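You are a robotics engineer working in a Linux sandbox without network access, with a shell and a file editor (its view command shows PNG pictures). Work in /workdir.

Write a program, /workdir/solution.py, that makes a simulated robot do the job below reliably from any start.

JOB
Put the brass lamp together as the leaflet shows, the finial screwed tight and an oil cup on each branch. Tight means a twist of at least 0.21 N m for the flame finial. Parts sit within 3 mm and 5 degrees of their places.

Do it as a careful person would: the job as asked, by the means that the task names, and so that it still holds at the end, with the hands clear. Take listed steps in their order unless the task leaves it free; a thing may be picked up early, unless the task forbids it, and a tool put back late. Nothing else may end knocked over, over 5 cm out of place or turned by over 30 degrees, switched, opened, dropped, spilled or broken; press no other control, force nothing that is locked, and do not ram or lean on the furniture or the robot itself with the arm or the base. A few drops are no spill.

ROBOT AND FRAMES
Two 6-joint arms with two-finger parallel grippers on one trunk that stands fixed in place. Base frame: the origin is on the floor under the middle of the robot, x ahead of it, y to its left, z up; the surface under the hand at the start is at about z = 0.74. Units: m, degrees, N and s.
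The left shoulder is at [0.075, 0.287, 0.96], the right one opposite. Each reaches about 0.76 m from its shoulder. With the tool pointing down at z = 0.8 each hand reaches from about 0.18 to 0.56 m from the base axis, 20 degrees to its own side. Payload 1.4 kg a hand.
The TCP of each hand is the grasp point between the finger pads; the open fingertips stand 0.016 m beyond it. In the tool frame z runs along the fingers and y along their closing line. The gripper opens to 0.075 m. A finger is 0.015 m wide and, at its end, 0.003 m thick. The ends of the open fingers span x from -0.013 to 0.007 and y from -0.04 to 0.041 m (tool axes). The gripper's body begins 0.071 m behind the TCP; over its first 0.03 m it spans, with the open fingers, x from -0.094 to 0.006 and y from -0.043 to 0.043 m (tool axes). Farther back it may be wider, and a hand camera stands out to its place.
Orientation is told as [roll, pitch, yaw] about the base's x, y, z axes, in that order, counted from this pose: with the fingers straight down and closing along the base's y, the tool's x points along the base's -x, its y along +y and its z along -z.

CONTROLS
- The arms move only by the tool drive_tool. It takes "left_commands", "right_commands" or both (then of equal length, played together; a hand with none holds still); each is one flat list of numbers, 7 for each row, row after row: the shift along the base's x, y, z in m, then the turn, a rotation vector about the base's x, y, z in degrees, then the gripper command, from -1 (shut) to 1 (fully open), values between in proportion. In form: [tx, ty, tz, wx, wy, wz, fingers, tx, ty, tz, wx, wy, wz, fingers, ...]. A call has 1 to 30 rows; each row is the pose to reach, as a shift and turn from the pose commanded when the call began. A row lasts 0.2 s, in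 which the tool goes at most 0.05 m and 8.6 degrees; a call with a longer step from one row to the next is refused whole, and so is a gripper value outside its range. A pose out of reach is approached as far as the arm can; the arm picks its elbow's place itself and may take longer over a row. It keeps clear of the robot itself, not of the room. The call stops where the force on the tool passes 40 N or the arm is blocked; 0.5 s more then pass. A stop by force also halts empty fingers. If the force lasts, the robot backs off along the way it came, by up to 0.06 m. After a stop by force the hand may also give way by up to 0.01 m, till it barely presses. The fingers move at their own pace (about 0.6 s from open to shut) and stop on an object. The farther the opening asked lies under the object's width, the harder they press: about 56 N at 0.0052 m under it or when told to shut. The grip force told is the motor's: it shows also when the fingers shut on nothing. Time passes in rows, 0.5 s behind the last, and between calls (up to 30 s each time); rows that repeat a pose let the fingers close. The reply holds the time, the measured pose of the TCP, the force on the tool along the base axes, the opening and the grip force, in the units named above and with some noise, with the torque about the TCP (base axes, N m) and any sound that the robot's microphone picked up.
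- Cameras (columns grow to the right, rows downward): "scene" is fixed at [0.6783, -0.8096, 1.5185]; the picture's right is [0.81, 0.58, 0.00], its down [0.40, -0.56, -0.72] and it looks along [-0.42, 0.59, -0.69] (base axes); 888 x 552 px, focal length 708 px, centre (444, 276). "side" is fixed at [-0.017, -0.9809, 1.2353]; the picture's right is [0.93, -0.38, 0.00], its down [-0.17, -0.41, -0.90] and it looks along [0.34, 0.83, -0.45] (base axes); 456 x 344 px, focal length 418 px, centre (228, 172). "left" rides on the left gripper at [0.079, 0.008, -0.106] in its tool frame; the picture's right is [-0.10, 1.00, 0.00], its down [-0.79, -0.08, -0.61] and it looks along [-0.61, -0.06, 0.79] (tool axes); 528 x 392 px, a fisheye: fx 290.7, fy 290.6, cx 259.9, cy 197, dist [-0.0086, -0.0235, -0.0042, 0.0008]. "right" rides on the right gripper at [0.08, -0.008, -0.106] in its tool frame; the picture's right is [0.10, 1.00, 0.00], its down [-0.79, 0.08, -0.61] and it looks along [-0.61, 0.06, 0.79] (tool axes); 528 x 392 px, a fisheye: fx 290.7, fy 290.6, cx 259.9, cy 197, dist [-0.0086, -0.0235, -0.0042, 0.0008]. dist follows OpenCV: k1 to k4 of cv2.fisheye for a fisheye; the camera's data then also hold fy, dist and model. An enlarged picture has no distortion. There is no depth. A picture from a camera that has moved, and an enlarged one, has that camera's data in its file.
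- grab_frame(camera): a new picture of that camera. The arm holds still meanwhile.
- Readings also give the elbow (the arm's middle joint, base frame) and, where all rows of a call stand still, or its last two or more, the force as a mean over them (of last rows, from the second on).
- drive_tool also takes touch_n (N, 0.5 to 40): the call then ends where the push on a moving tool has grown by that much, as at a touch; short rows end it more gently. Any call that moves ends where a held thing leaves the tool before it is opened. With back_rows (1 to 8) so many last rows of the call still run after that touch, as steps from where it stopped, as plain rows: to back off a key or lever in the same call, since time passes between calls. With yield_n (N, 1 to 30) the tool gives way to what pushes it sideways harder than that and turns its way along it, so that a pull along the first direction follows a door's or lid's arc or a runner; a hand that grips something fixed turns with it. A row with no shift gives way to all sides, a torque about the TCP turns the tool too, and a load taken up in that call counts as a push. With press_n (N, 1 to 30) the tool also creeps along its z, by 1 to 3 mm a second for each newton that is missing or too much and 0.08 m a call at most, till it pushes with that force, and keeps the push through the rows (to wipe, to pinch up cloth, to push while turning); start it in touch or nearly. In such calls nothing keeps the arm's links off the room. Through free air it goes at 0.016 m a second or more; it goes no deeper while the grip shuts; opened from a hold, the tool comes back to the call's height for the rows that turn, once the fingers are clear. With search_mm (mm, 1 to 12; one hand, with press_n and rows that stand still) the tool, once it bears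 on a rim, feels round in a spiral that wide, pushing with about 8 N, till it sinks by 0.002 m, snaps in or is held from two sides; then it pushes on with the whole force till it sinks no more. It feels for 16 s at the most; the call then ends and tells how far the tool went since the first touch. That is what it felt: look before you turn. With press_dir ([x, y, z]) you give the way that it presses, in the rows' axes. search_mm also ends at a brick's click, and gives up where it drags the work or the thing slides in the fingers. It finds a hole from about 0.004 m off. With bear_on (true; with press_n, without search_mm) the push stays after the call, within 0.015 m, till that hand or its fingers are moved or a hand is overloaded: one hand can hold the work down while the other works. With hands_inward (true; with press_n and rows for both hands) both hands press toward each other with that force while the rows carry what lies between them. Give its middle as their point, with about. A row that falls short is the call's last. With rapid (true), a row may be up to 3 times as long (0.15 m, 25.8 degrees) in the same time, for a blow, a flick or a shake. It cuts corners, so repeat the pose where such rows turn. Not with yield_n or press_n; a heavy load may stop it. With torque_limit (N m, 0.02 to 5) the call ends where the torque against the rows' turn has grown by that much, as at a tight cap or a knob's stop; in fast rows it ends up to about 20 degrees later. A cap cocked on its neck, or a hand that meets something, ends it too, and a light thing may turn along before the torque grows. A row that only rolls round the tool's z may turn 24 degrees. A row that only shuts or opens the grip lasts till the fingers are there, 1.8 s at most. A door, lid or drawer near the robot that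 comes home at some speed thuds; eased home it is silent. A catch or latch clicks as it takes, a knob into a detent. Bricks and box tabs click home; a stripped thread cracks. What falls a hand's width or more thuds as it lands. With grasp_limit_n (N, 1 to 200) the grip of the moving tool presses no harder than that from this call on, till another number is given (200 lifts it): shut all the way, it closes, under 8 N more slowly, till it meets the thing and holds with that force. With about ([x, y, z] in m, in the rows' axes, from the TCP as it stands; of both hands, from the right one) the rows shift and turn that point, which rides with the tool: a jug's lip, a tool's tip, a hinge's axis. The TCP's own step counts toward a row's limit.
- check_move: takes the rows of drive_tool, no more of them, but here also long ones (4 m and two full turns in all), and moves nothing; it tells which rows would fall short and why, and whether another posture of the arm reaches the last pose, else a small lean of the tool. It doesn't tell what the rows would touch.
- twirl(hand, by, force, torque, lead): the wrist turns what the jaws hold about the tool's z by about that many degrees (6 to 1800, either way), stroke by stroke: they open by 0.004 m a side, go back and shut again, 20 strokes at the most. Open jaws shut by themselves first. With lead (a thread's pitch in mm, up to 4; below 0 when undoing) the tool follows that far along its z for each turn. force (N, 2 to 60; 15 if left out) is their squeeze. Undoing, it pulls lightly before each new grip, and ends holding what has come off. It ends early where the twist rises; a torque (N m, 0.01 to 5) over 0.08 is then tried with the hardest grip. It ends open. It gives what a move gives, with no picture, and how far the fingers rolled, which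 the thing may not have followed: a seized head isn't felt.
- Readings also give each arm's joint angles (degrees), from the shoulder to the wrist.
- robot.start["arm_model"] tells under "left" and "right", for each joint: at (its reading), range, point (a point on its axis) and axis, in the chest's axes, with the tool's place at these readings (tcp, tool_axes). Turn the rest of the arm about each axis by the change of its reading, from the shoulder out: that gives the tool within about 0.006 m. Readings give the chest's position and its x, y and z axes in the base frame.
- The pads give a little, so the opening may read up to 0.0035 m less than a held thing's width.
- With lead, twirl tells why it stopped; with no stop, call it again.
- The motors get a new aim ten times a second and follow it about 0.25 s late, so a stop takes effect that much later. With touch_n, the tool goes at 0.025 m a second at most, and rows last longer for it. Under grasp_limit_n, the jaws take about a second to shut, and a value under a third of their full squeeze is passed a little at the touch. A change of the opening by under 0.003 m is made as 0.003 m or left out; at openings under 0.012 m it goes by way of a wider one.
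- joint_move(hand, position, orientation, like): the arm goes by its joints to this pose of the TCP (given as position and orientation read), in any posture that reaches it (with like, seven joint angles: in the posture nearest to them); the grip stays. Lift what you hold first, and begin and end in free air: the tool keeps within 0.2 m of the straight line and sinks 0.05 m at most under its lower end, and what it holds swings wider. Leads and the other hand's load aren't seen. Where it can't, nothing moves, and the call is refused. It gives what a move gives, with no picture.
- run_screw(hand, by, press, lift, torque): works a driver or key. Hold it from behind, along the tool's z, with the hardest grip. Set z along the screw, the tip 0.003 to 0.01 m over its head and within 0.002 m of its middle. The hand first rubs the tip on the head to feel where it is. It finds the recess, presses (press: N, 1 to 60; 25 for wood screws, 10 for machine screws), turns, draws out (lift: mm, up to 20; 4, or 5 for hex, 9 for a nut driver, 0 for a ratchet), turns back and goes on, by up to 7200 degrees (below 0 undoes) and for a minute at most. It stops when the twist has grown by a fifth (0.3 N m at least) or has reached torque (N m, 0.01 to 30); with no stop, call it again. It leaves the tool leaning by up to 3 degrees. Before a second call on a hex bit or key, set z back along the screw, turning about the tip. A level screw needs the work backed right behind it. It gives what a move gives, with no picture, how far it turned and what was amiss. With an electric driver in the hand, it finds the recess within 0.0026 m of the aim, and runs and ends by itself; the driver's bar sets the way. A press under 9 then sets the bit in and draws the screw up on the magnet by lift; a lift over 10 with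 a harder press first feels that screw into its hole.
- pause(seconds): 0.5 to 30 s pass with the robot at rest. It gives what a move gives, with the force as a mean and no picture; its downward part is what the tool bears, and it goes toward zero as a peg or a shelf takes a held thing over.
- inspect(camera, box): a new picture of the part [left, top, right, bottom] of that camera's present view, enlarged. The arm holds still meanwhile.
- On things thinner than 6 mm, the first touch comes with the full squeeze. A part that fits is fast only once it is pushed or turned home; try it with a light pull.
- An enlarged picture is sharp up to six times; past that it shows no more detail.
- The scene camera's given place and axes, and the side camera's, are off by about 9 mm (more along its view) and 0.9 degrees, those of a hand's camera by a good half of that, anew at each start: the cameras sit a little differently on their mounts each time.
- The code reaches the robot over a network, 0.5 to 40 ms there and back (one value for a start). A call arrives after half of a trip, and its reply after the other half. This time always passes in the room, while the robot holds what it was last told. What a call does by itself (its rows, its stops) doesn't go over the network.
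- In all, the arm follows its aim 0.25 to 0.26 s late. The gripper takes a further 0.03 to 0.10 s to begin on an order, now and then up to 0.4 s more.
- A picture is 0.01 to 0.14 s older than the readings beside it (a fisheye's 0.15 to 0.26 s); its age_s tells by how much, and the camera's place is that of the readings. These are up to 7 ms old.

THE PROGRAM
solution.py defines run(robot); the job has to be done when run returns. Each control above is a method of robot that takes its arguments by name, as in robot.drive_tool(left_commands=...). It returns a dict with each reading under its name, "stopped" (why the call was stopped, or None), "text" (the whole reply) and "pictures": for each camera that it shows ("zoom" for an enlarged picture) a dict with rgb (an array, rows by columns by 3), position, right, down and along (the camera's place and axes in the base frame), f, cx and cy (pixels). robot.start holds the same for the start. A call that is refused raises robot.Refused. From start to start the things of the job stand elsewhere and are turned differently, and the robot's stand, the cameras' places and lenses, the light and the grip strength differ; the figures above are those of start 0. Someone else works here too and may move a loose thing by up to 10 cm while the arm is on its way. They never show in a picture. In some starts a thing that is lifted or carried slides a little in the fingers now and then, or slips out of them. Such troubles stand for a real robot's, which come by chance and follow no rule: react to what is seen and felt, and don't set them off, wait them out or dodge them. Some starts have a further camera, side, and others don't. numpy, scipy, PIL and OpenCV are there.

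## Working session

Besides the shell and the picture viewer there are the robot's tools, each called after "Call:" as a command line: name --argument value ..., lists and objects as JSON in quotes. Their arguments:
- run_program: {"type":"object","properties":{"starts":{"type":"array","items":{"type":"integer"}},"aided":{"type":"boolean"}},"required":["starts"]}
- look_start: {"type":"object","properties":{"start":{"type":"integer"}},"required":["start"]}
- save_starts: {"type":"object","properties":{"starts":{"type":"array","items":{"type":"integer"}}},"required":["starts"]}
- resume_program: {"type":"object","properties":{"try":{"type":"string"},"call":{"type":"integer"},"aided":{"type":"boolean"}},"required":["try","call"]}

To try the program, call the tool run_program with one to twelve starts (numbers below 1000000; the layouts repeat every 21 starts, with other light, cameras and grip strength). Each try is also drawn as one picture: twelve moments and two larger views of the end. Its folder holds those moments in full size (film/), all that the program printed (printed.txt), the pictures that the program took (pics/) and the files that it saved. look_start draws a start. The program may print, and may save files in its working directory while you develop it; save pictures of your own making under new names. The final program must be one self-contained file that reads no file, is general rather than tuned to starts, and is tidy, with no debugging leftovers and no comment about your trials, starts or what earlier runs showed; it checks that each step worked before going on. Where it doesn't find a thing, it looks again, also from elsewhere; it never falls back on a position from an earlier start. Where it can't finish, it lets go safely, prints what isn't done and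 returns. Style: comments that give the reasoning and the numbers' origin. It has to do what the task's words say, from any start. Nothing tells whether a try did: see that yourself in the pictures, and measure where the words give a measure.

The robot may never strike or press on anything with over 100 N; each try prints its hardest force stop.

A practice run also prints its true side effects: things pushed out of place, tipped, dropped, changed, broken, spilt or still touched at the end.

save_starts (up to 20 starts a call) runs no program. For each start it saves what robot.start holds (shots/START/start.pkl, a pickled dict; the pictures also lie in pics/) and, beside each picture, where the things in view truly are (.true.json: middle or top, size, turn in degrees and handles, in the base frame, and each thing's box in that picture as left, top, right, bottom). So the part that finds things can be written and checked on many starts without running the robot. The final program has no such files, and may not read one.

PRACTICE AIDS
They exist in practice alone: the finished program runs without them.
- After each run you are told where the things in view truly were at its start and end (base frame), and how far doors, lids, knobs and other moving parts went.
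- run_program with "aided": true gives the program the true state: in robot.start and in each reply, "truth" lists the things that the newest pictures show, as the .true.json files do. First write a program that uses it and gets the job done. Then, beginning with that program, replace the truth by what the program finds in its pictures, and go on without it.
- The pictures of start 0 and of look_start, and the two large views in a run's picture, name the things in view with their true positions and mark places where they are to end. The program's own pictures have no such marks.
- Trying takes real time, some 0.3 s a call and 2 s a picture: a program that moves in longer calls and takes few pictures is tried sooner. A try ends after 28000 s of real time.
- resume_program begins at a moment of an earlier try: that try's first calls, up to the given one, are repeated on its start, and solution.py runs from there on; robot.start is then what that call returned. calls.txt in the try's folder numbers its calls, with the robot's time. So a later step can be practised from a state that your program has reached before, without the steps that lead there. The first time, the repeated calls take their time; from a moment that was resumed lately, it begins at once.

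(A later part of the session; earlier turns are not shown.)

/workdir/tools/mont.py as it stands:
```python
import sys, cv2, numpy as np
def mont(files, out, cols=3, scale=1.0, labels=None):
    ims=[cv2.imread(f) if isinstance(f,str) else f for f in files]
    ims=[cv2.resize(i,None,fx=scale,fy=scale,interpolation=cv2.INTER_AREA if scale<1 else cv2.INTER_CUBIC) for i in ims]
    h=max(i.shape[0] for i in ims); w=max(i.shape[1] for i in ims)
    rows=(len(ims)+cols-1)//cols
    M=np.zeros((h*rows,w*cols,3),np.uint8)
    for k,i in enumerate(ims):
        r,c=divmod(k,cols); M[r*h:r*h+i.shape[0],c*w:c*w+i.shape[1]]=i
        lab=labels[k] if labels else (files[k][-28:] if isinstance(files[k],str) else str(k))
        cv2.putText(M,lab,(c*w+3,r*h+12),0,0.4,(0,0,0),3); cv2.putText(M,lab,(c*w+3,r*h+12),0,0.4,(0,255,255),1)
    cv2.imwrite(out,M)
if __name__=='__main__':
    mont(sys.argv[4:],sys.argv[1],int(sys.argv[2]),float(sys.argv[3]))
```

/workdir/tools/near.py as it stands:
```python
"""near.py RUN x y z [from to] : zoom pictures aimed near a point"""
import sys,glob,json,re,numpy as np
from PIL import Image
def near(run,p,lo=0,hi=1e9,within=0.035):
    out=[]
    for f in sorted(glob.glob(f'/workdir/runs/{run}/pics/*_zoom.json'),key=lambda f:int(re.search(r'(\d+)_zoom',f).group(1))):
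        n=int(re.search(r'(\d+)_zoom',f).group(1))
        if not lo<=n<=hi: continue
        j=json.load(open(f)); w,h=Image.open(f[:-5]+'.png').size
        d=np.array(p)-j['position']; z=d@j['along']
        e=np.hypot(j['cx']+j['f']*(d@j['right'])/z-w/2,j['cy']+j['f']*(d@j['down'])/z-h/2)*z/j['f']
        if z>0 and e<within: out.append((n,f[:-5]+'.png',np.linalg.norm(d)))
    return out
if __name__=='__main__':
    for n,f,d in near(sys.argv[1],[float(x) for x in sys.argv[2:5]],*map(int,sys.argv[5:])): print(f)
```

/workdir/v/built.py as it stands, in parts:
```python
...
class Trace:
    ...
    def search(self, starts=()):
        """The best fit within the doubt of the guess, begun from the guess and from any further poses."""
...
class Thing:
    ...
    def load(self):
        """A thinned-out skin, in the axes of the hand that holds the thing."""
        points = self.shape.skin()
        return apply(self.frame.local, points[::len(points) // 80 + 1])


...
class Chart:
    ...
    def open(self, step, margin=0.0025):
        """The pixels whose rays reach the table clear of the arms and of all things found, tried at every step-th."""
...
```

```bash
cd /workdir
cat runs/050_start186/printed.txt; ls runs/050_start186/film runs/050_start188/film; cat src/grips.py
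```

```text
Not done: fitting a branch, turning the branches into reach, fitting a bowl, fitting a bead, fitting a finial, tightening the finial, fitting a cup, fitting a cup, fitting a cup, fitting a cup, looking the lamp over.
runs/050_start186/film:
00_0s.png
01_98s.png
02_255s.png
03_477s.png
04_648s.png
05_886s.png
06_1066s.png
07_1186s.png
08_1306s.png
09_1425s.png
10_1542s.png
11_1670s.png

runs/050_start188/film:
00_0s.png
01_214s.png
02_669s.png
03_902s.png
04_1019s.png
05_1212s.png
06_1263s.png
07_1361s.png
08_1507s.png
09_1534s.png
10_1566s.png
11_1787s.png
from bench import *


# --- Ways to hold each part ----------------------------------------------------------------------------------

def girdle(height, width, cost=0.0):
    """Pinches across a turned part at one height, from every side."""
    return [((0, 0, height), (np.cos(a), np.sin(a), 0), width, cost) for a in np.radians(np.arange(0, 180, 15))]


def slant(x, z, degrees, width, cost):
    """A pinch within the plane y = 0, which is level while a branch or the finial lies on its side."""
    return (x, 0, z), tuple(turn([0, -1, 0], degrees)[:, 0]), width, cost


# Each pinch: its middle (mm) and its direction in the part's axes, the width there (mm), and a cost that
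# ranks a grip on flat faces or a tall cylinder before one on a lip or a tube.
PINCHES = {
    'dish': girdle(15.5, 24), 'bowl': girdle(21.5, 24), 'ring': girdle(9.5, 58), 'bead': girdle(7, 30),
    'stout': girdle(20, 38.7), 'slim': girdle(25, 26.4),
    'cup': [((1.7 * x, 1.7 * y, 27), (x, y, 0), 46.6, 0) for x, y, _ in circle(1, 0, 5)]
    + [((-18.6 * x, -18.6 * y, 23.5), tuple(unit([x, y, k])), 4 + 5 * k, 1.5 + k)
       for x, y, _ in circle(1, 0, 5) for k in (0.5, 1)]
    + [((0, 0, 1), (-y, x, 0), 24.4, 1.5) for x, y, _ in circle(1, 0, 5)],
    'finial': girdle(5.7, 26) + [((0, 0, 33), (0, 1, 0), 6, 0.3), ((0, 0, 32), (1, 0, 0), 31, 1.0)]
    + [slant(0, 5.7, degrees, 27.6, 1 + abs(degrees) / 30) for degrees in (-30, -15, 15, 30)],
    'branch': [((3.5, 0, 9), (0, 1, 0), 11.6, 0), ((20, 0, 26), (0, 1, 0), 10, 0.6), ((45, 0, 7.5), (0, 1, 0), 10, 0.8),
               ((60, 0, 20.5), (0, 1, 0), 20, 1.0), slant(0, -8.5, 0, 11.8, 0.3), slant(60, 22.5, 0, 20, 0.8),
               slant(60, 22, -13, 20, 1.0), slant(32, 16.3, 33, 11.5, 0.8), slant(32, 16, -28, 58, 1.6),
               slant(12.3, 6.7, 53, 57, 1.0), slant(56.5, 16.7, 85, 29.5, 1.2)],
}
# Places on the pads to pinch with (mm, tool axes), and their cost: the deeper, the more room for error.
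PADS = (((-2, 0, 4), 0.0), ((0, 0, 8), 0.1), ((0.5, 0, 10.3), 0.2), ((1, 0, 12), 0.4))
SPARES = np.array([0.009, 0.007, 0.005, 0.0035])    # m between each open finger and the part: the most that fits
COMING = pose(p=np.outer([0, 0.01], -UP))[:, None]      # the open hand at the part, and on its way there


class Grips:
    """All grips on one kind of part that keep the hand off the rest of it; T is the tool in the part's axes."""
    known = {}

    def __init__(self, kind):
        tree, found, tested = cKDTree(SHAPE[kind].skin()), [], {}

        def gaps(T, width):
            return tree.query(hand_balls(T, width)[0], distance_upper_bound=0.04)[0] - SHUT_BALLS[:, 3]

        for middle, across, width, cost in PINCHES[kind]:
            first = unit(np.cross(across, UP if abs(across[2]) < 0.9 else [1, 0, 0]))
            ahead = turn(across, np.arange(0, 360, 10)) @ first
            R = np.vstack([np.stack([np.cross(y, ahead), y + 0 * ahead, ahead], -1) for y in np.outer([1, -1], across)])
            for pad, more in PADS:
                T = pose(R, (middle - R @ pad) / 1000)
                case = middle, pad, None if kind in ROUND + ('ring',) else across     # round parts: one side will do
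                if case not in tested:
                    shut = gaps(T, width / 1000 + 0.0025)
                    fits = np.flatnonzero((shut[:, :len(TIPS)].min(1) > 0.0003) & (shut[:, len(TIPS):].min(1) > 0.004))
                    openings = opened(width / 1000, SPARES[:4 if kind == 'branch' else 1])
                    room = np.minimum([gaps(T[fits] @ COMING, opening).min((0, 2)) for opening in openings], 0.004)
                    tested[case] = [row for row in zip(fits, openings[room.argmax(0)], room.max(0)) if row[2] > 0.0022]
                found += [(T[k], width / 1000, opening, cost + more + 200 * (0.004 - room), np.array(pad) / 1000)
                          for k, opening, room in tested[case]]
        self.T, self.width, self.opening, self.cost, self.pad = map(np.array, zip(*found))

    @classmethod
    def of(cls, kind):
        if kind not in cls.known:
            cls.known[kind] = cls(kind)
        return cls.known[kind]


def opened(width, spare=SPARES[0]):
    return np.minimum(width + 2 * spare, 0.075)


def standoff(T, by):
    """The tool drawn back from a part on the table: half along its fingers, half upward."""
    return shifted(T, by * unit(UP - T[..., :3, 2]))


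def strain(arm, T):
    """Cost of tool poses that come near the end of a joint or of the reach; infinite beyond."""
    q, room = arm.reach(T)
    folded = np.maximum(np.abs(q[..., 4] - 90) - 55, 0) / 15    # wrist nearly locked: it swings wide for little
    return np.where(room > 1, 4 / np.maximum(room, 1) + folded, np.inf)


def crowding(gap, least):
    """Cost of a free distance: infinite under the least, and fading over the next centimetre."""
    return np.where(gap > least, 0.8 * np.exp(np.minimum(least - gap, 0) / 0.004), np.inf)
```

View /workdir/runs/050_start186/film.png

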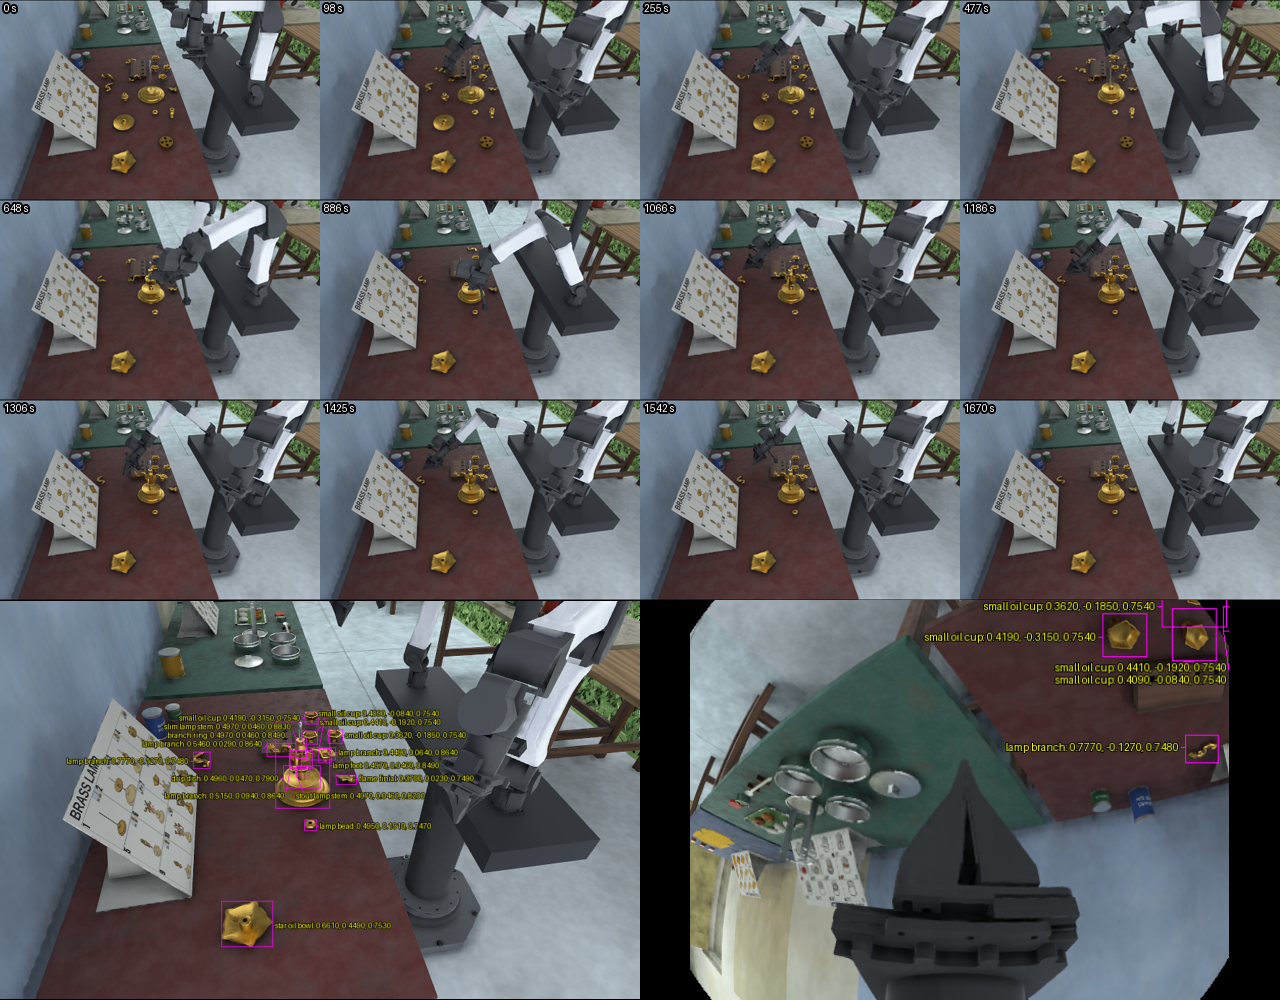

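View /workdir/runs/050_start188/film.png

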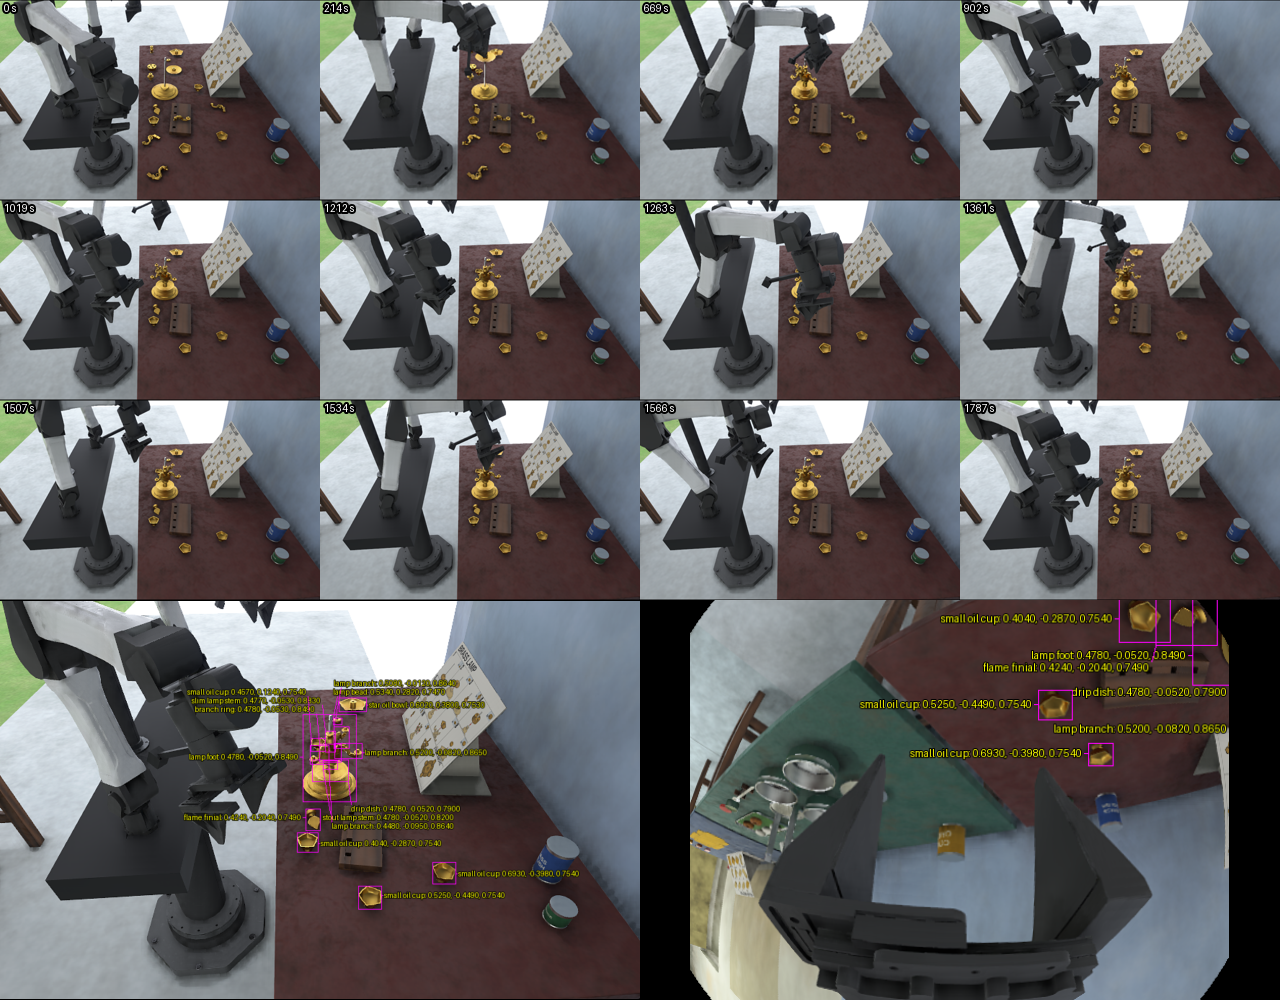

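```bash
cd /workdir; ls runs/050_start186/pics | grep scene.png | sort -n | tr '\n' ' '; python3 - <<'E'
import cv2,glob,json,re,numpy as np
fs=sorted(glob.glob('/workdir/runs/050_start186/pics/*_scene.png'),key=lambda f:int(re.search(r'(\d+)_scene',f).group(1)))
out=[]
for f in fs:
    j=json.load(open(f[:-4]+'.json')); d=np.array([.72,-.1,.75])-j['position']; z=d@j['along']
    x,y=int(j['cx']+j['f']*(d@j['right'])/z),int(j['cy']+j['f']*(d@j['down'])/z)
    im=cv2.resize(cv2.imread(f)[y-45:y+45,x-60:x+70],None,fx=2,fy=2,interpolation=cv2.INTER_CUBIC)
    cv2.putText(im,f.split('/')[-1][:-10],(2,14),0,.5,(0,255,255),1); out.append(im)
while len(out)%7: out.append(0*out[0])
cv2.imwrite('/tmp/m.jpg',np.vstack([np.hstack(out[i:i+7]) for i in range(0,len(out),7)]))
E
```

```text
000_scene.png 021_scene.png 067_scene.png 090_scene.png 120_scene.png 150_scene.png 196_scene.png 222_scene.png 248_scene.png 274_scene.png 300_scene.png 325_scene.png 350_scene.png 357_scene.png 410_scene.png 471_scene.png 533_scene.png 594_scene.png 647_scene.png 689_scene.png 743_scene.png 779_scene.png 802_scene.png 865_scene.png 886_scene.png 893_scene.png 916_scene.png 925_scene.png 947_scene.png 954_scene.png 976_scene.png 985_scene.png 1007_scene.png 1014_scene.png 1036_scene.png 1043_scene.png 1065_scene.png 1074_scene.png 1096_scene.png 1105_scene.png 1127_scene.png 1134_scene.png 1156_scene.png 1163_scene.png 1185_scene.png 1194_scene.png 
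```

View /tmp/m.jpg

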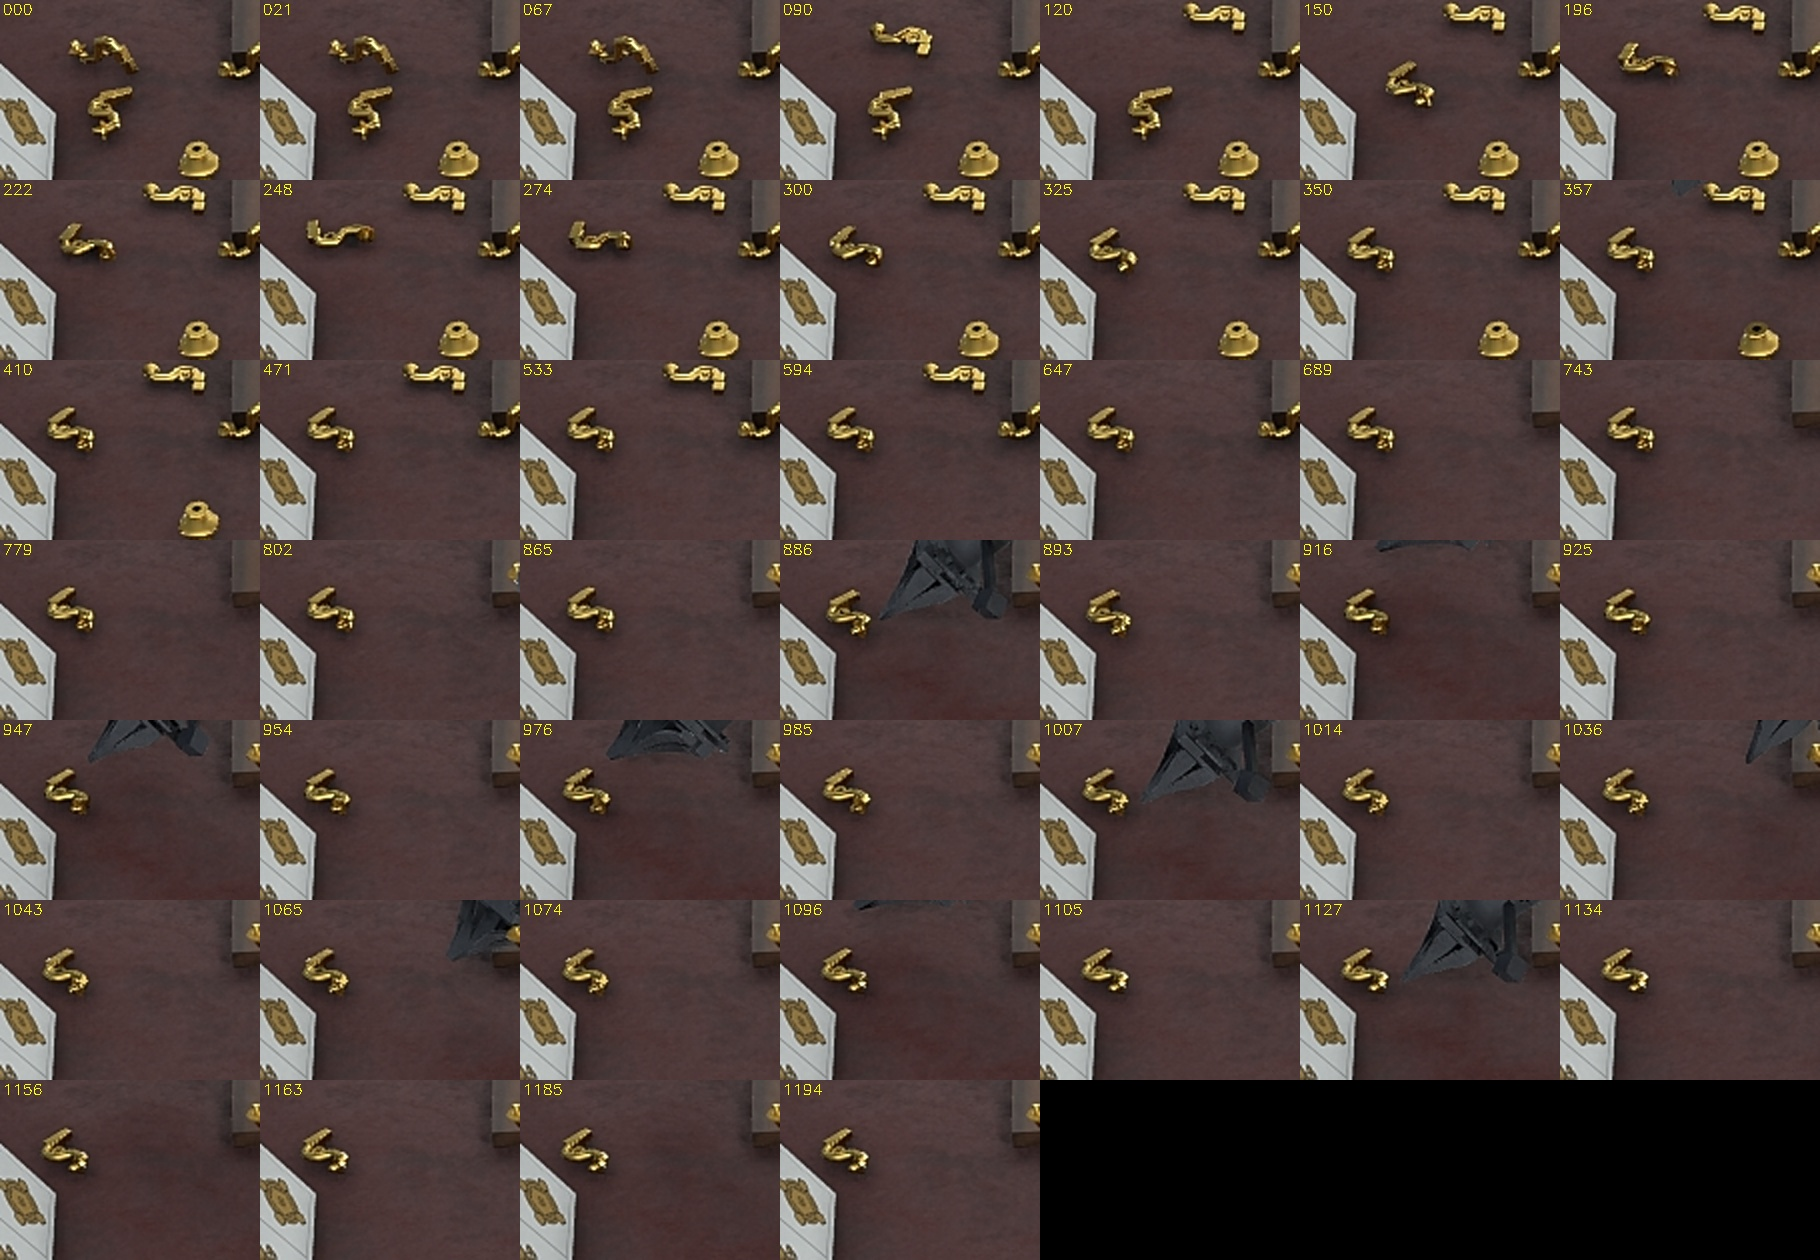

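```bash
cd /workdir; awk '$1>112 && $1<270' runs/050_start186/calls.txt | grep -v check_move | awk '{printf "%s:%s:%s ", $1,$2,substr($4,1,1)}' | fold -w 200; echo; python3 tools/mont.py /tmp/m.jpg 6 0.55 $(python3 tools/near.py 050_start186 .735 -.075 .75 121 150) $(python3 tools/near.py 050_start186 .73 -.1 .75 151 200) $(python3 tools/near.py 050_start186 .75 -.115 .75 201 280)
```

```text
113:111.0:g 114:111.2:i 115:121.2:d 117:125.4:d 118:125.4:i 120:126.8:d 122:129.6:d 124:134.0:d 126:136.2:d 128:141.6:d 129:141.6:i 130:141.7:i 131:141.8:i 132:141.8:i 133:141.9:g 134:142.3:i 136:147.
7:d 137:147.7:i 138:147.9:i 139:148.0:i 140:148.1:g 141:148.3:i 142:148.6:i 144:153.8:d 145:154.9:d 147:158.5:d 148:158.6:i 149:158.6:i 150:158.7:i 151:158.8:i 152:158.8:i 153:158.9:g 154:159.1:i 156:
171.1:d 157:172.2:d 159:178.0:d 160:178.1:i 162:179.5:d 164:182.0:d 166:186.2:d 168:188.4:d 170:194.0:d 171:194.1:i 172:194.1:i 173:194.4:i 174:194.5:i 175:194.6:g 176:194.9:i 178:200.3:d 179:200.4:g 
180:200.6:i 181:208.1:d 183:211.9:d 184:211.9:i 186:213.3:d 188:216.1:d 190:220.5:d 192:222.7:d 194:228.1:d 195:228.1:i 196:228.2:i 197:228.3:i 198:228.4:i 199:228.5:g 200:228.8:i 202:234.2:d 203:234.
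2:g 204:234.5:i 205:241.5:d 207:245.3:d 208:245.3:i 210:246.7:d 212:249.5:d 214:253.1:d 216:255.3:d 218:260.7:d 219:260.7:i 220:260.8:i 221:261.1:i 222:261.1:i 223:261.2:g 224:261.6:i 226:267.0:d 227:
267.0:g 228:267.2:i 229:273.5:d 231:277.7:d 232:277.8:i 234:279.2:d 236:281.8:d 238:286.2:d 240:288.4:d 242:293.6:d 243:293.6:i 244:293.6:i 245:293.8:i 246:293.8:i 247:293.9:g 248:294.3:i 250:299.6:d 
251:299.7:g 252:299.9:i 253:306.2:d 255:310.0:d 256:310.0:i 258:311.6:d 260:314.0:d 262:318.4:d 264:320.6:d 266:326.2:d 267:326.2:i 268:326.3:i 269:326.4:i 
```

View /tmp/m.jpg

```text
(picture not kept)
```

```bash
cd /workdir; python3 - <<'E'
import glob,re
for f in sorted(glob.glob('runs/0[34]*/log.txt')):
    L=open(f).read().split('\n'); 
    for i,l in enumerate(L):
        if ' RAKE ' in l:
            st=[x for x in L[max(0,i-12):i] if 'stroke' in x]
            nxt=[x for x in L[i+1:i+12] if 'raking' in x or 'raked' in x]
            print(f[5:-8],re.sub(r'\s+',' ',l)[:110],'|',' '.join(re.sub(r'\s+',' ',x.split('rak')[1])[2:24] for x in nxt))
E
```

```text
031_start102  67 RAKE branch right [ 77.3 -13.3 75.3] [-0. 0.8 -0.5] [0.9 0.5 0. ] 80.0 | 
031_start102  93 RAKE branch right [ 75.7 -12.6 75.3] [-0.3 -0.8 -0.5] [0.5 0.9 0. ] 80.0 | g [ 8.4 2.1 17.4 12.3   [-36.1 -66.4 0.5 0.4 
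031_start102  117 RAKE branch right [ 74.2 -18.3 75.5] [-0.3 -0.7 -0.7] [0.7 0.7 0. ] 80.0 | g [ 0.8 1.9 -1.2 -1. -  [-52. -53.8 -1.9 -0.8
031_start102  141 RAKE branch right [ 74.2 -23.9 75.6] [-0. -0.7 -0.7] [1. 0. 0.] 80.0 | g [-0.1 -0.5 -2.7 -2.6  [-74.8 -1.2 -0.2 -3.6
031_start102  165 RAKE branch right [72.2 -7.2 75.5] [-0.3 0.7 -0.7] [0.5 0.9 0. ] 80.0 | g [ 1.3 -0.9 -1.5 1.1   [-39.1 -68.5 -4.2 5.2
031_start102  189 RAKE branch right [72.6 -1.5 75.3] [-0. 0.8 -0.5] [0. 1. 0.] 80.0 | g [ 1. -0.2 -3.5 2.7 -  [ -2.2 -77.6 -4.8 1.8
031_start102  213 RAKE branch right [73.3 -8.8 75.4] [-0.3 -0.8 -0.6] [0. 1. 0.] 80.0 | g [ 1.4 2. -0.6 0.5 -1  [ 1.3 -75.4 -2.8 7. -
031_start102  237 RAKE branch right [ 73.6 -12.2 75.3] [-0.3 -0.8 -0.5] [0. 1. 0.] 80.0 | g [-0. 2.1 -2.3 2.7 -1  [ 1.3 -76.2 -2.2 6. -
031_start102  261 RAKE branch right [74.1 -5.3 75.3] [-0.3 0.8 -0.5] [0.5 0.9 0. ] 80.0 | g [ 1.4 -0.5 0.6 -0.7   [-35.6 -66.3 3.3 11.7
031_start102  285 RAKE branch right [ 73.2 -16.3 75.6] [-0. 0.7 -0.7] [ 1. -0.3 0. ] 80.0 | g [ 0.9 0.8 -3.1 3.4 -  [-75.9 19.1 -6.2 -2.4
031_start102  309 RAKE branch right [ 75.2 -19.2 75.4] [-0.3 0.8 -0.6] [ 0.7 -0.7 0. ] 70.0 | g [ 0.9 -1.4 -1.9 -2.   [-47. 47.3 -3.5 -1.1 
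031_start102  333 RAKE branch right [71.7 -8.1 75.5] [-0.3 0.7 -0.7] [0.5 0.9 0. ] 80.0 | g [ 1.6 -0.9 -0.7 3. -  [-35.5 -66.8 0.9 8.4 
031_start104  63 RAKE branch right [ 75.9 -18.2 75.3] [-0.3 -0.8 -0.5] [0.7 0.7 0. ] 80.0 | g [ 2.7 2.3 3.3 3. -16  [-52.1 -53. 1.8 0.3 -
031_start85  83 RAKE finial right [ 72.4 -18.5 75.6] [-0. 0.7 -0.7] [1. 0. 0.] 80.0 | g [ 0.6 0.3 -1.4 0.5 4  [-76.4 -1.9 -2.3 1.1 
031_start88  62 RAKE branch left [71.9 0.4 75.4] [-0.3 -0.8 -0.6] [ 0.9 -0.5 0. ] 80.0 | g [ 3.9 -1.9 4.3 -7.2   [-61.1 34.5 10.4 -27.
031_start88  82 RAKE branch left [69.6 2.6 75.5] [-0.3 -0.7 -0.7] [1. 0. 0.] 80.0 | g [ 2.3 -1.7 3.2 -1.7   [-73.9 -1.3 2.4 -5.2 
031_start88  687 RAKE ring right [ 31.3 -52.9 75.7] [-0. -0.6 -0.8] [ 0.3 -1. 0. ] 80.0 | 
031_start91  65 RAKE branch right [70.4 -4.3 75.5] [-0.3 0.7 -0.7] [0.7 0.7 0. ] 80.0 | g [ 0.8 1.7 -1.3 1.6 -  [-50.1 -54.4 1.7 12.2
031_start99  62 RAKE branch right [69.4 -0.4 75.3] [-0. 0.8 -0.5] [ 0.7 -0.7 0. ] 60.0 | g [ 0.9 1.8 0.7 4.4 -9  [-32.2 35.5 1.5 4.5 -
034_start101  63 RAKE branch left [72. 4.2 75.5] [-0. -0.7 -0.7] [0.7 0.7 0. ] 80.0 | g [ 4.7 -1.2 5.4 -7.2   [-46.9 -58.9 9.6 -18.
034_start101  109 RAKE branch right [68.3 -8.3 75.6] [-0.2 -0.6 -0.7] [ 0.9 -0.5 0. ] 50.0 | g [ 2.7 0.5 1.1 1.2 -1  [-37.7 24.5 1.2 6.5 -
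034_start103 1247 RAKE cup right [ 40.1 -60.1 75.7] [-0. -0.6 -0.8] [1. 0. 0.] 80.0 | g [-0.8 -1.2 -2. -1.2   [-76.6 -1.5 -1.8 -6.7
034_start109  62 RAKE branch left [72.2 1. 75.4] [-0.3 -0.8 -0.6] [ 0.9 -0.5 0. ] 80.0 | g [ 2.5 0.1 -0.9 -3.9   [-61.4 33.9 7.5 -20.8
034_start109  82 RAKE branch left [70.1 1.9 75.5] [-0. -0.7 -0.7] [ 1. -0.3 0. ] 80.0 | g [ 1.1 -0.5 -2.2 0.7   [-70.5 20.7 2.9 -10.2
034_start125  63 RAKE branch right [ 74.1 -17.5 75.3] [-0.3 -0.8 -0.5] [0.5 0.9 0. ] 80.0 | g [ 3. 2.1 3.2 1.6 -10  [-33.9 -65.5 4.9 5.3 
034_start125  83 RAKE branch right [ 71.1 -26.8 75.6] [-0.2 0.6 -0.7] [ 0.7 -0.7 0. ] 80.0 | g [ 1.2 1.1 -2.3 -2.2   [-51.7 53.9 -2.4 -1.8
034_start125  103 RAKE branch right [ 72.6 -21.8 75.5] [-0.3 0.7 -0.7] [0.9 0.5 0. ] 60.0 | g [ 1. -1.1 -0.5 -3. -  [-46.8 -27.6 0.6 7.4 
036_start106  60 RAKE finial right [ 72. -17.8 75.6] [-0. 0.7 -0.7] [1. 0.3 0. ] 80.0 | g [ 0.1 -0.7 -2.7 0.4   [-71.3 -19.2 0. 9. -2
036_start112  63 RAKE branch right [70.5 -4.4 75.5] [-0.3 0.7 -0.7] [0.7 0.7 0. ] 80.0 | g [ 2.9 -0.8 1.5 5.1 -  [-49.9 -52.5 3.8 13.4
036_start116 1453 RAKE cup right [ 73.7 -21. 75.3] [-0. 0.8 -0.5] [1. 0. 0.] 70.0 | 
036_start116 1509 RAKE cup right [ 72.8 -19.9 75.5] [-0.3 -0.7 -0.7] [1. 0.3 0. ] 70.0 | g [ 11.1 2.3 18. 1.1 -  [-56.8 -14.7 8.6 5.8 
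038_start120  63 RAKE branch right [66.1 1.7 75.6] [-0.2 -0.6 -0.7] [0.5 0.9 0. ] 80.0 | g [ 0.9 -0.6 -1.7 -3.4  [-38.9 -67. -2.5 7.8 
038_start120  95 RAKE branch right [67.5 -0.5 75.6] [-0.2 0.6 -0.7] [0.9 0.5 0. ] 80.0 | g [ 1.6 -0.3 -0.9 3. -  [-64. -35.6 1.8 14.5 
039_start133  62 RAKE branch right [73.5 -8.9 75.4] [-0.3 -0.8 -0.6] [ 1. -0.3 0. ] 80.0 | g [ 1.5 1.6 1.4 1.9 -7  [-71.1 20.3 3. 8.1 -2
039_start141  62 RAKE branch right [66. 1.8 75.6] [-0.2 -0.6 -0.7] [0.5 0.9 0. ] 80.0 | g [-1.8 -0.2 -2.7 -3.1  [-38. -67. -2.4 1.4 -
039_start141  93 RAKE branch right [69.2 -1.2 75.3] [-0.3 0.8 -0.5] [ 0.9 -0.5 0. ] 70.0 | g [ 1.6 1. -0.5 3.8 -7  [-54. 33.1 -1.6 5.5 -
039_start143  62 RAKE branch left [71.4 3.6 75.5] [-0.3 -0.7 -0.7] [0.7 0.7 0. ] 70.0 | g [ 0.3 -2. -2.1 -1.7   [-45.2 -46.4 -1.2 4.2
039_start143  89 RAKE branch right [65.9 -5.3 75.6] [-0.2 -0.6 -0.7] [0.5 0.9 0. ] 50.0 | g [ 3.4 0.1 -0.1 -0.5   [-22.2 -39.3 -1.2 7.6
039_start144  61 RAKE branch right [70.9 -6.3 75.4] [-0.3 0.8 -0.6] [0.5 0.9 0. ] 40.0 | g [ 1.2 -0.2 -0.4 -0.6  [-17.2 -32. 0.3 9.9 -
039_start144  89 RAKE branch right [66.9 -6.2 75.5] [-0.3 -0.7 -0.7] [ 1. -0.3 0. ] 50.0 | g [ 1.9 -0. -0.6 1.8 -  [-42.8 12.3 -0.9 -1.3
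039_start144  117 RAKE branch right [69.3 -7.2 75.3] [-0.3 -0.8 -0.5] [1. 0. 0.] 80.0 | g [ 1.2 1.2 1. 3.1 -8.  [-76.4 -0.4 -0.2 12.4
039_start144  179 RAKE branch right [66.8 -7.2 75.6] [-0.2 0.6 -0.7] [1. 0. 0.] 80.0 | g [ 0.9 1.2 -1.3 4.4 -  [-74.4 1. -0.9 14.8 -
039_start144  207 RAKE branch right [ 73.8 -10. 75.3] [-0.3 -0.8 -0.5] [ 1. -0.3 0. ] 80.0 | g [ 3.6 1.6 3.1 5.7 -1  [-71.4 19.9 4.6 2.8 -
039_start144  235 RAKE branch right [68.1 -6. 75.5] [-0.3 -0.7 -0.7] [1. 0. 0.] 60.0 | g [ 1. 0.8 0. 0.1 -2.   [-54.7 0.1 1.8 3. -28
039_start144  302 RAKE branch right [ 74.7 -12.2 75.3] [-0.3 -0.8 -0.5] [0.5 0.9 0. ] 80.0 | g [ 7.9 2.7 19.6 12.6   [-35.1 -65.8 2.1 3.5 
039_start144  327 RAKE branch right [ 72.8 -16.9 75.5] [-0.3 -0.7 -0.7] [0.5 0.9 0. ] 80.0 | g [ 1. 1.2 -0.6 0.5 -2  [-35.4 -66.5 1. 3.1 -
039_start144  351 RAKE branch right [ 69.2 -22.6 75.7] [-0.2 0.5 -0.8] [1. 0.3 0. ] 80.0 | g [ 1.3 0.4 -0.5 0. -5  [-69.1 -19.3 1.6 8.5 
043_start162  62 RAKE branch right [65.9 1.6 75.6] [-0.2 -0.6 -0.7] [0.5 0.9 0. ] 80.0 | g [ 1.5 1.1 0.8 4.2 -6  [-38.8 -66.5 -2.8 3.6
043_start162  140 RAKE branch right [66.3 5.1 75.3] [-0.3 0.8 -0.5] [0.3 1. 0. ] 80.0 | g [-0.2 -0. -2. 0.1 0.  [-19.6 -73.2 -0.4 14.
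043_start164  63 RAKE branch left [72. 4.8 75.5] [-0.3 -0.7 -0.7] [0.7 0.7 0. ] 80.0 | g [ 1.1 0.8 0.3 0.7 -5  [-51.2 -54.2 -0.9 5.6
043_start164  91 RAKE branch right [66.3 -4. 75.6] [-0.2 -0.6 -0.7] [0.7 0.7 0. ] 60.0 | g [ 0.1 0.5 -1. 4.8 -4  [-38.3 -40.9 -0.8 10.
043_start165  61 RAKE branch right [71. -6.1 75.4] [-0.3 0.8 -0.6] [0.5 0.9 0. ] 40.0 | g [ 1.5 0.5 0.2 2.9 -1  [-16.2 -30.7 1.1 15.7
043_start165  90 RAKE branch right [68.7 -7.1 75.4] [-0.3 -0.8 -0.6] [1. 0. 0.] 80.0 | g [ 1.3 2. -0.1 2.3 -8  [-74.7 0.2 -0.6 7.4 -
043_start165  171 RAKE branch right [67. -7.1 75.6] [-0.2 0.6 -0.7] [1. 0. 0.] 80.0 | g [ 1.3 -0.1 -1. -0.5   [-76.5 0.7 -0.9 6.8 -
043_start165  200 RAKE branch right [73.9 -9.9 75.3] [-0.3 -0.8 -0.5] [ 1. -0.3 0. ] 80.0 | g [ 2. 1.8 4. 1.2 -11.  [-71.9 19.1 5.9 4.5 -
043_start165  227 RAKE branch right [67.8 -4.5 75.5] [-0.3 0.7 -0.7] [1. 0.3 0. ] 70.0 | g [ 3.3 0.1 0.3 5.3 -4  [-60.4 -16.4 2.9 17.5
043_start165  255 RAKE branch right [ 74.7 -12. 75.3] [-0.3 -0.8 -0.5] [0.5 0.9 0. ] 80.0 | g [ 7.7 4.8 18.7 13.4   [-36.3 -65.7 1.7 5.1 
043_start165  281 RAKE branch right [ 71.1 -17.1 75.6] [-0.2 0.6 -0.7] [0.9 0.5 0. ] 80.0 | g [ 1. -1.7 -0.6 0. -1  [-61.6 -38.2 2.3 3.1 
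043_start167  62 RAKE branch right [ 74.3 -17.2 75.3] [-0.3 -0.8 -0.5] [0.5 0.9 0. ] 80.0 | g [ 1.4 0.9 3.3 0.1 -1  [-33.6 -65.9 5.7 2.6 
043_start167  88 RAKE branch right [ 71.3 -26.5 75.6] [-0.2 0.6 -0.7] [ 0.7 -0.7 0. ] 80.0 | g [ 0.5 -1. -1.8 1.4 5  [-52.2 54.1 -1.6 0.5 
043_start167  114 RAKE branch right [ 72.9 -21.5 75.5] [-0.3 0.7 -0.7] [0.9 0.5 0. ] 60.0 | g [ 1. 0.4 -1.9 1.6 -6  [-48.9 -28.5 -0.7 4.3
```

```bash
cd /workdir; cat src/kin.py; cat src/dims.py | head -40
```

```text
import copy
from collections import Counter
from contextlib import contextmanager, suppress
from functools import partial

import cv2
import numpy as np
from scipy.linalg import block_diag
from scipy.spatial import ConvexHull, cKDTree
from scipy.spatial.transform import Rotation

TABLE = 0.74                        # height of the table top, from the task
UP = np.array([0.0, 0.0, 1.0])
DOWN = np.diag([-1.0, 1.0, -1.0])   # the tool's axes at orientation [0, 0, 0]
SIDES = ('left', 'right')


class Trouble(Exception):
    """A step did not work out. The caller may try it another way."""


class Missing(Trouble):
    """A part was looked for from every side and not found."""


# --- Poses: 4 x 4 matrices, alone or in stacks ---------------------------------------------------------------

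def norm(v):
    return np.linalg.norm(v, axis=-1)


def unit(v):
    v = np.asarray(v, float)
    return v / (norm(v)[..., None] + 1e-12)


def rot(v):
    """Rotation matrix of a rotation vector in radians."""
    v = np.asarray(v, float)
    a = np.sqrt((v * v).sum(-1))[..., None, None] + 1e-9
    K = np.zeros(v.shape + (3,))
    K[..., [2, 0, 1], [1, 2, 0]], K[..., [1, 2, 0], [2, 0, 1]] = v, -v
    return np.eye(3) + np.sin(a) / a * K + (1 - np.cos(a)) / (a * a) * (K @ K)


def rotvec(R):
    return Rotation.from_matrix(R).as_rotvec()


def turn(axis, degrees):
    return rot(unit(axis) * np.radians(degrees)[..., None])


def angle(a, b):
    """Degrees between two directions."""
    return np.degrees(np.arccos(np.clip((unit(a) * unit(b)).sum(-1), -1, 1)))


def heading(v):
    return np.degrees(np.arctan2(v[..., 1], v[..., 0]))


def pose(R=np.eye(3), p=(0, 0, 0)):
    T = np.zeros(np.broadcast_shapes(np.shape(R)[:-2], np.shape(p)[:-1]) + (4, 4))
    T[..., :3, :3], T[..., :3, 3], T[..., 3, 3] = R, p, 1
    return T


def inv(T):
    back = np.swapaxes(T[..., :3, :3], -1, -2)
    return pose(back, -(back @ T[..., :3, 3:])[..., 0])


def apply(T, points):
    """The points (one, or a list) as each of the poses carries them."""
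    points = np.asarray(points)
    return points @ np.swapaxes(T[..., :3, :3], -1, -2) + (T[..., None, :3, 3] if points.ndim > 1 else T[..., :3, 3])


def shifted(T, by):
    return pose(T[..., :3, :3], T[..., :3, 3] + by)


def toward(a, b):
    """The least turn that takes one direction into another."""
    return turn(np.cross(a, b) + [1e-9, 0, 0], angle(a, b))


def about(point, R):
    """The turn R about a point."""
    return pose(R, point - R @ point)


def tilted(azimuth, tilt):
    """The tool leaning by tilt from straight down, its fingers toward azimuth and its camera underneath."""
    return turn(UP, azimuth) @ turn([0, -1, 0], tilt) @ DOWN


# --- The arms' geometry, in closed form: lengths and joint ranges as robot.start['arm_model'] gives them -----

SHOULDER = {'left': np.array([0.06, 0.3, 0.96]), 'right': np.array([0.06, -0.3, 0.96])}
MIRROR = {'left': -1.0, 'right': 1.0}
UPPER, FORE, FORE_BEND, WRIST = 0.264, 0.2523, np.radians(13.76), 0.074
STRETCH = UPPER + FORE - 0.004              # any straighter, the elbow hunts and the tool with it by a centimetre
TCP = np.array([0.044, 0.0, 0.1663])        # from the wrist's middle, in tool axes
Q_LOW = np.array([-148, -88, 2, -88, 2, -118.0])
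Q_HIGH = np.array([173, 118, 175, 88, 178, 118.0])


def forward(side, q):
    """For six joint angles: the tool's pose, a point on each joint's axis, and these axes."""
    s = MIRROR[side]
    a = np.moveaxis(np.radians(q), -1, 0)[..., None]
    out = np.cos(a[0]) * [1, 0, 0] + np.sin(a[0]) * [0, s, 0]
    across = np.cross(UP, out)

    def link(pitch):
        return out * np.sin(pitch) + UP * np.cos(pitch)

    shoulder = SHOULDER[side] + 0.02 * out
    elbow = shoulder + UPPER * link(a[1])
    knuckle = elbow + FORE * link(a[1] + a[2] - FORE_BEND)
    u, w = link(a[1] + a[2] + a[3]), link(a[1] + a[2] + a[3] + np.pi / 2)
    wrist = knuckle + WRIST * u
    z = u * np.sin(a[4]) + s * across * np.cos(a[4])
    x = w * np.cos(a[5]) + s * np.cross(z, w) * np.sin(a[5])
    R = np.stack([x, np.cross(z, x), z], -1)
    return (pose(R, wrist + R @ TCP), np.stack([SHOULDER[side] + 0 * out, shoulder, elbow, knuckle, wrist, wrist], -2),
            np.stack([s * UP + 0 * out, across, across, across, s * w, s * z], -2))


def inverse(side, T, zeros=0.0):
    """Joint readings for a tool pose, and the room left: degrees to a joint's end or mm to the usable stretch."""
    s = MIRROR[side]
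    R = T[..., :3, :3]
    W = T[..., :3, 3] - R @ TCP - SHOULDER[side]
    out = unit(W * [1, 1, 0])
    x, z = R[..., 0], R[..., 2]
    sideways = np.arcsin(np.clip((z * np.cross(UP, out)).sum(-1), -1, 1))
    pitch = np.arctan2((z * out).sum(-1), z[..., 2])
    pitch = np.where(pitch < -np.pi / 3, pitch + 2 * np.pi, pitch)
    w = out * np.cos(pitch)[..., None] - UP * np.sin(pitch)[..., None]
    roll = np.arctan2((x * np.cross(z, w)).sum(-1), (x * w).sum(-1))
    r, v = norm(W[..., :2]) - 0.02 - WRIST * np.sin(pitch), W[..., 2] - WRIST * np.cos(pitch)
    span = np.hypot(r, v)
    bend = np.arccos(np.clip((span ** 2 - UPPER ** 2 - FORE ** 2) / (2 * UPPER * FORE), -1, 1))
    lift = np.arctan2(r, v) - np.arctan2(FORE * np.sin(bend), UPPER + FORE * np.cos(bend))
    q = np.degrees(np.stack([s * np.arctan2(W[..., 1], W[..., 0]), lift, bend + FORE_BEND,
                             pitch - lift - bend - FORE_BEND, np.pi / 2 - s * sideways, s * roll], -1)) - zeros
    return q, np.minimum(np.minimum(q - Q_LOW, Q_HIGH - q).min(-1), (STRETCH - span) * 1000)


def read_pose(reply, side):
    R = Rotation.from_euler('xyz', reply[side + '_orientation'], degrees=True).as_matrix() @ DOWN
    return pose(R, reply[side + '_position'])
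# --- The drawn shapes ----------------------------------------------------------------------------------------

# All in mm, fitted to the outlines in enlarged pictures. Pairs are radius and height of a turned profile,
# from the bottom up, unless told otherwise. A part with a bore has that as its last pair.
DIMS = {
    'foot': [(74.7, 2.3), (74.89, 6.68), (64.0, 8.0), (61.0, 11.0), (60.01, 15.62), (48.25, 20.61), (34.14, 26.34),
             (19.0, 32.0), (19.0, 36.0), (22.48, 37.03), (21.05, 40.52)],
    'rod': [(3.97, 41.0), (3.98, 205.0), (3.97, 205.2), (3.8, 217.31), (2.93, 219.0)],
    # The pan, then the hub in it.
    'dish': [(10.0, 0.0), (27.0, 1.6), (41.0, 4.6), (49.94, 10.5), (50.07, 11.01), (12.0, 19.0), (11.0, 20.0),
             (4.48, 20.0)],
    # Of the stems and the bead, the lower half.
    'stout': [(10.46, 0.0), (11.48, 1.69), (9.9, 4.91), (7.25, 7.48), (11.09, 9.63), (10.05, 10.93), (16.59, 14.87),
              (19.36, 17.52), (4.52, 40.0)],
    'slim': [(10.47, 0.0), (11.48, 1.68), (8.04, 7.71), (7.9, 9.88), (11.04, 12.0), (8.74, 13.87), (11.25, 18.67),
             (13.19, 22.27), (4.52, 50.0)],
    'bead': [(9.88, 0.0), (13.37, 1.97), (14.94, 5.01), (14.91, 7.0), (4.56, 14.0)],
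    # The disc; the radii between which a socket lies; a socket's half width, and the bore.
    'ring': [(28.99, 18.0), (12.14, 24.8), (4.83, 4.52)],
    # The long rows are five-pointed rims: a height, and the radii from a point to the notch beside it.
    'bowl': [(12.0, 0.0), (30.8, 3.0), (8.7, 42.5, 42.4, 38.8, 37.6, 37.2), (16.3, 51.7, 51.4, 45.1, 43.3, 43.3),
             (12.0, 25.0), (11.0, 26.0), (4.46, 26.0)],
    'cup': [(11.61, 0.0), (12.21, 0.61), (8.72, 6.55), (8.38, 10.02), (15.78, 12.91),
            (16.14, 18.5, 19.59, 18.91, 18.99, 17.5), (28.0, 25.07, 24.86, 22.39, 21.48, 21.6), (3.8, 0.0)],
    'finial': [(11.65, 0.0), (13.06, 1.35), (12.85, 9.94), (7.67, 14.34), (6.08, 16.29), (5.88, 20.66),
               (6.5, 19.21), (15.14, 29.41), (15.51, 33.55), (10.54, 45.83), (0.83, 58.39),     # the flat flame
               (3.0, 0.6), (4.47, 0.0)],                        # its half thickness and its bevel; the bore
    'branch': [(5.91, 4.39, 16.0), (-3.83, 9.8, 5.78, 16.44),   # the tenon and the block over it
               (4.98,), (3.87, 14.08), (10.59, 25.03), (15.86, 26.89), (26.6, 25.51), (36.23, 8.67),
               (45.08, 7.28), (54.52, 8.06), (59.06, 13.95),    # the tube: its radius, and x, z along it
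               (59.91,), (6.0, 16.71), (9.93, 19.62), (9.95, 21.72), (3.97, 28.61), (2.6, 30.66),   # x; collar and pin
               (19.79, 15.34, 6.99, 1.42)],                     # the eye: x, z, radius and half thickness
    # Cuts across a finger, in tool axes: z, x of the front and the back, y of the inner face, and the
    # thickness at the front and the back.
    'finger': [(16.0, 4.79, -4.66, 0.0, 1.8, 1.8), (14.4, 6.33, -6.33, -0.24, 2.72, 2.31),
               (-12.92, 6.59, -30.9, 0.69, 6.58, 4.0), (-35.0, 6.9, -52.97, 1.97, 14.29, 6.0),
               (-56.0, 8.22, -85.0, 2.88, 20.8, 10.0)],
}
```

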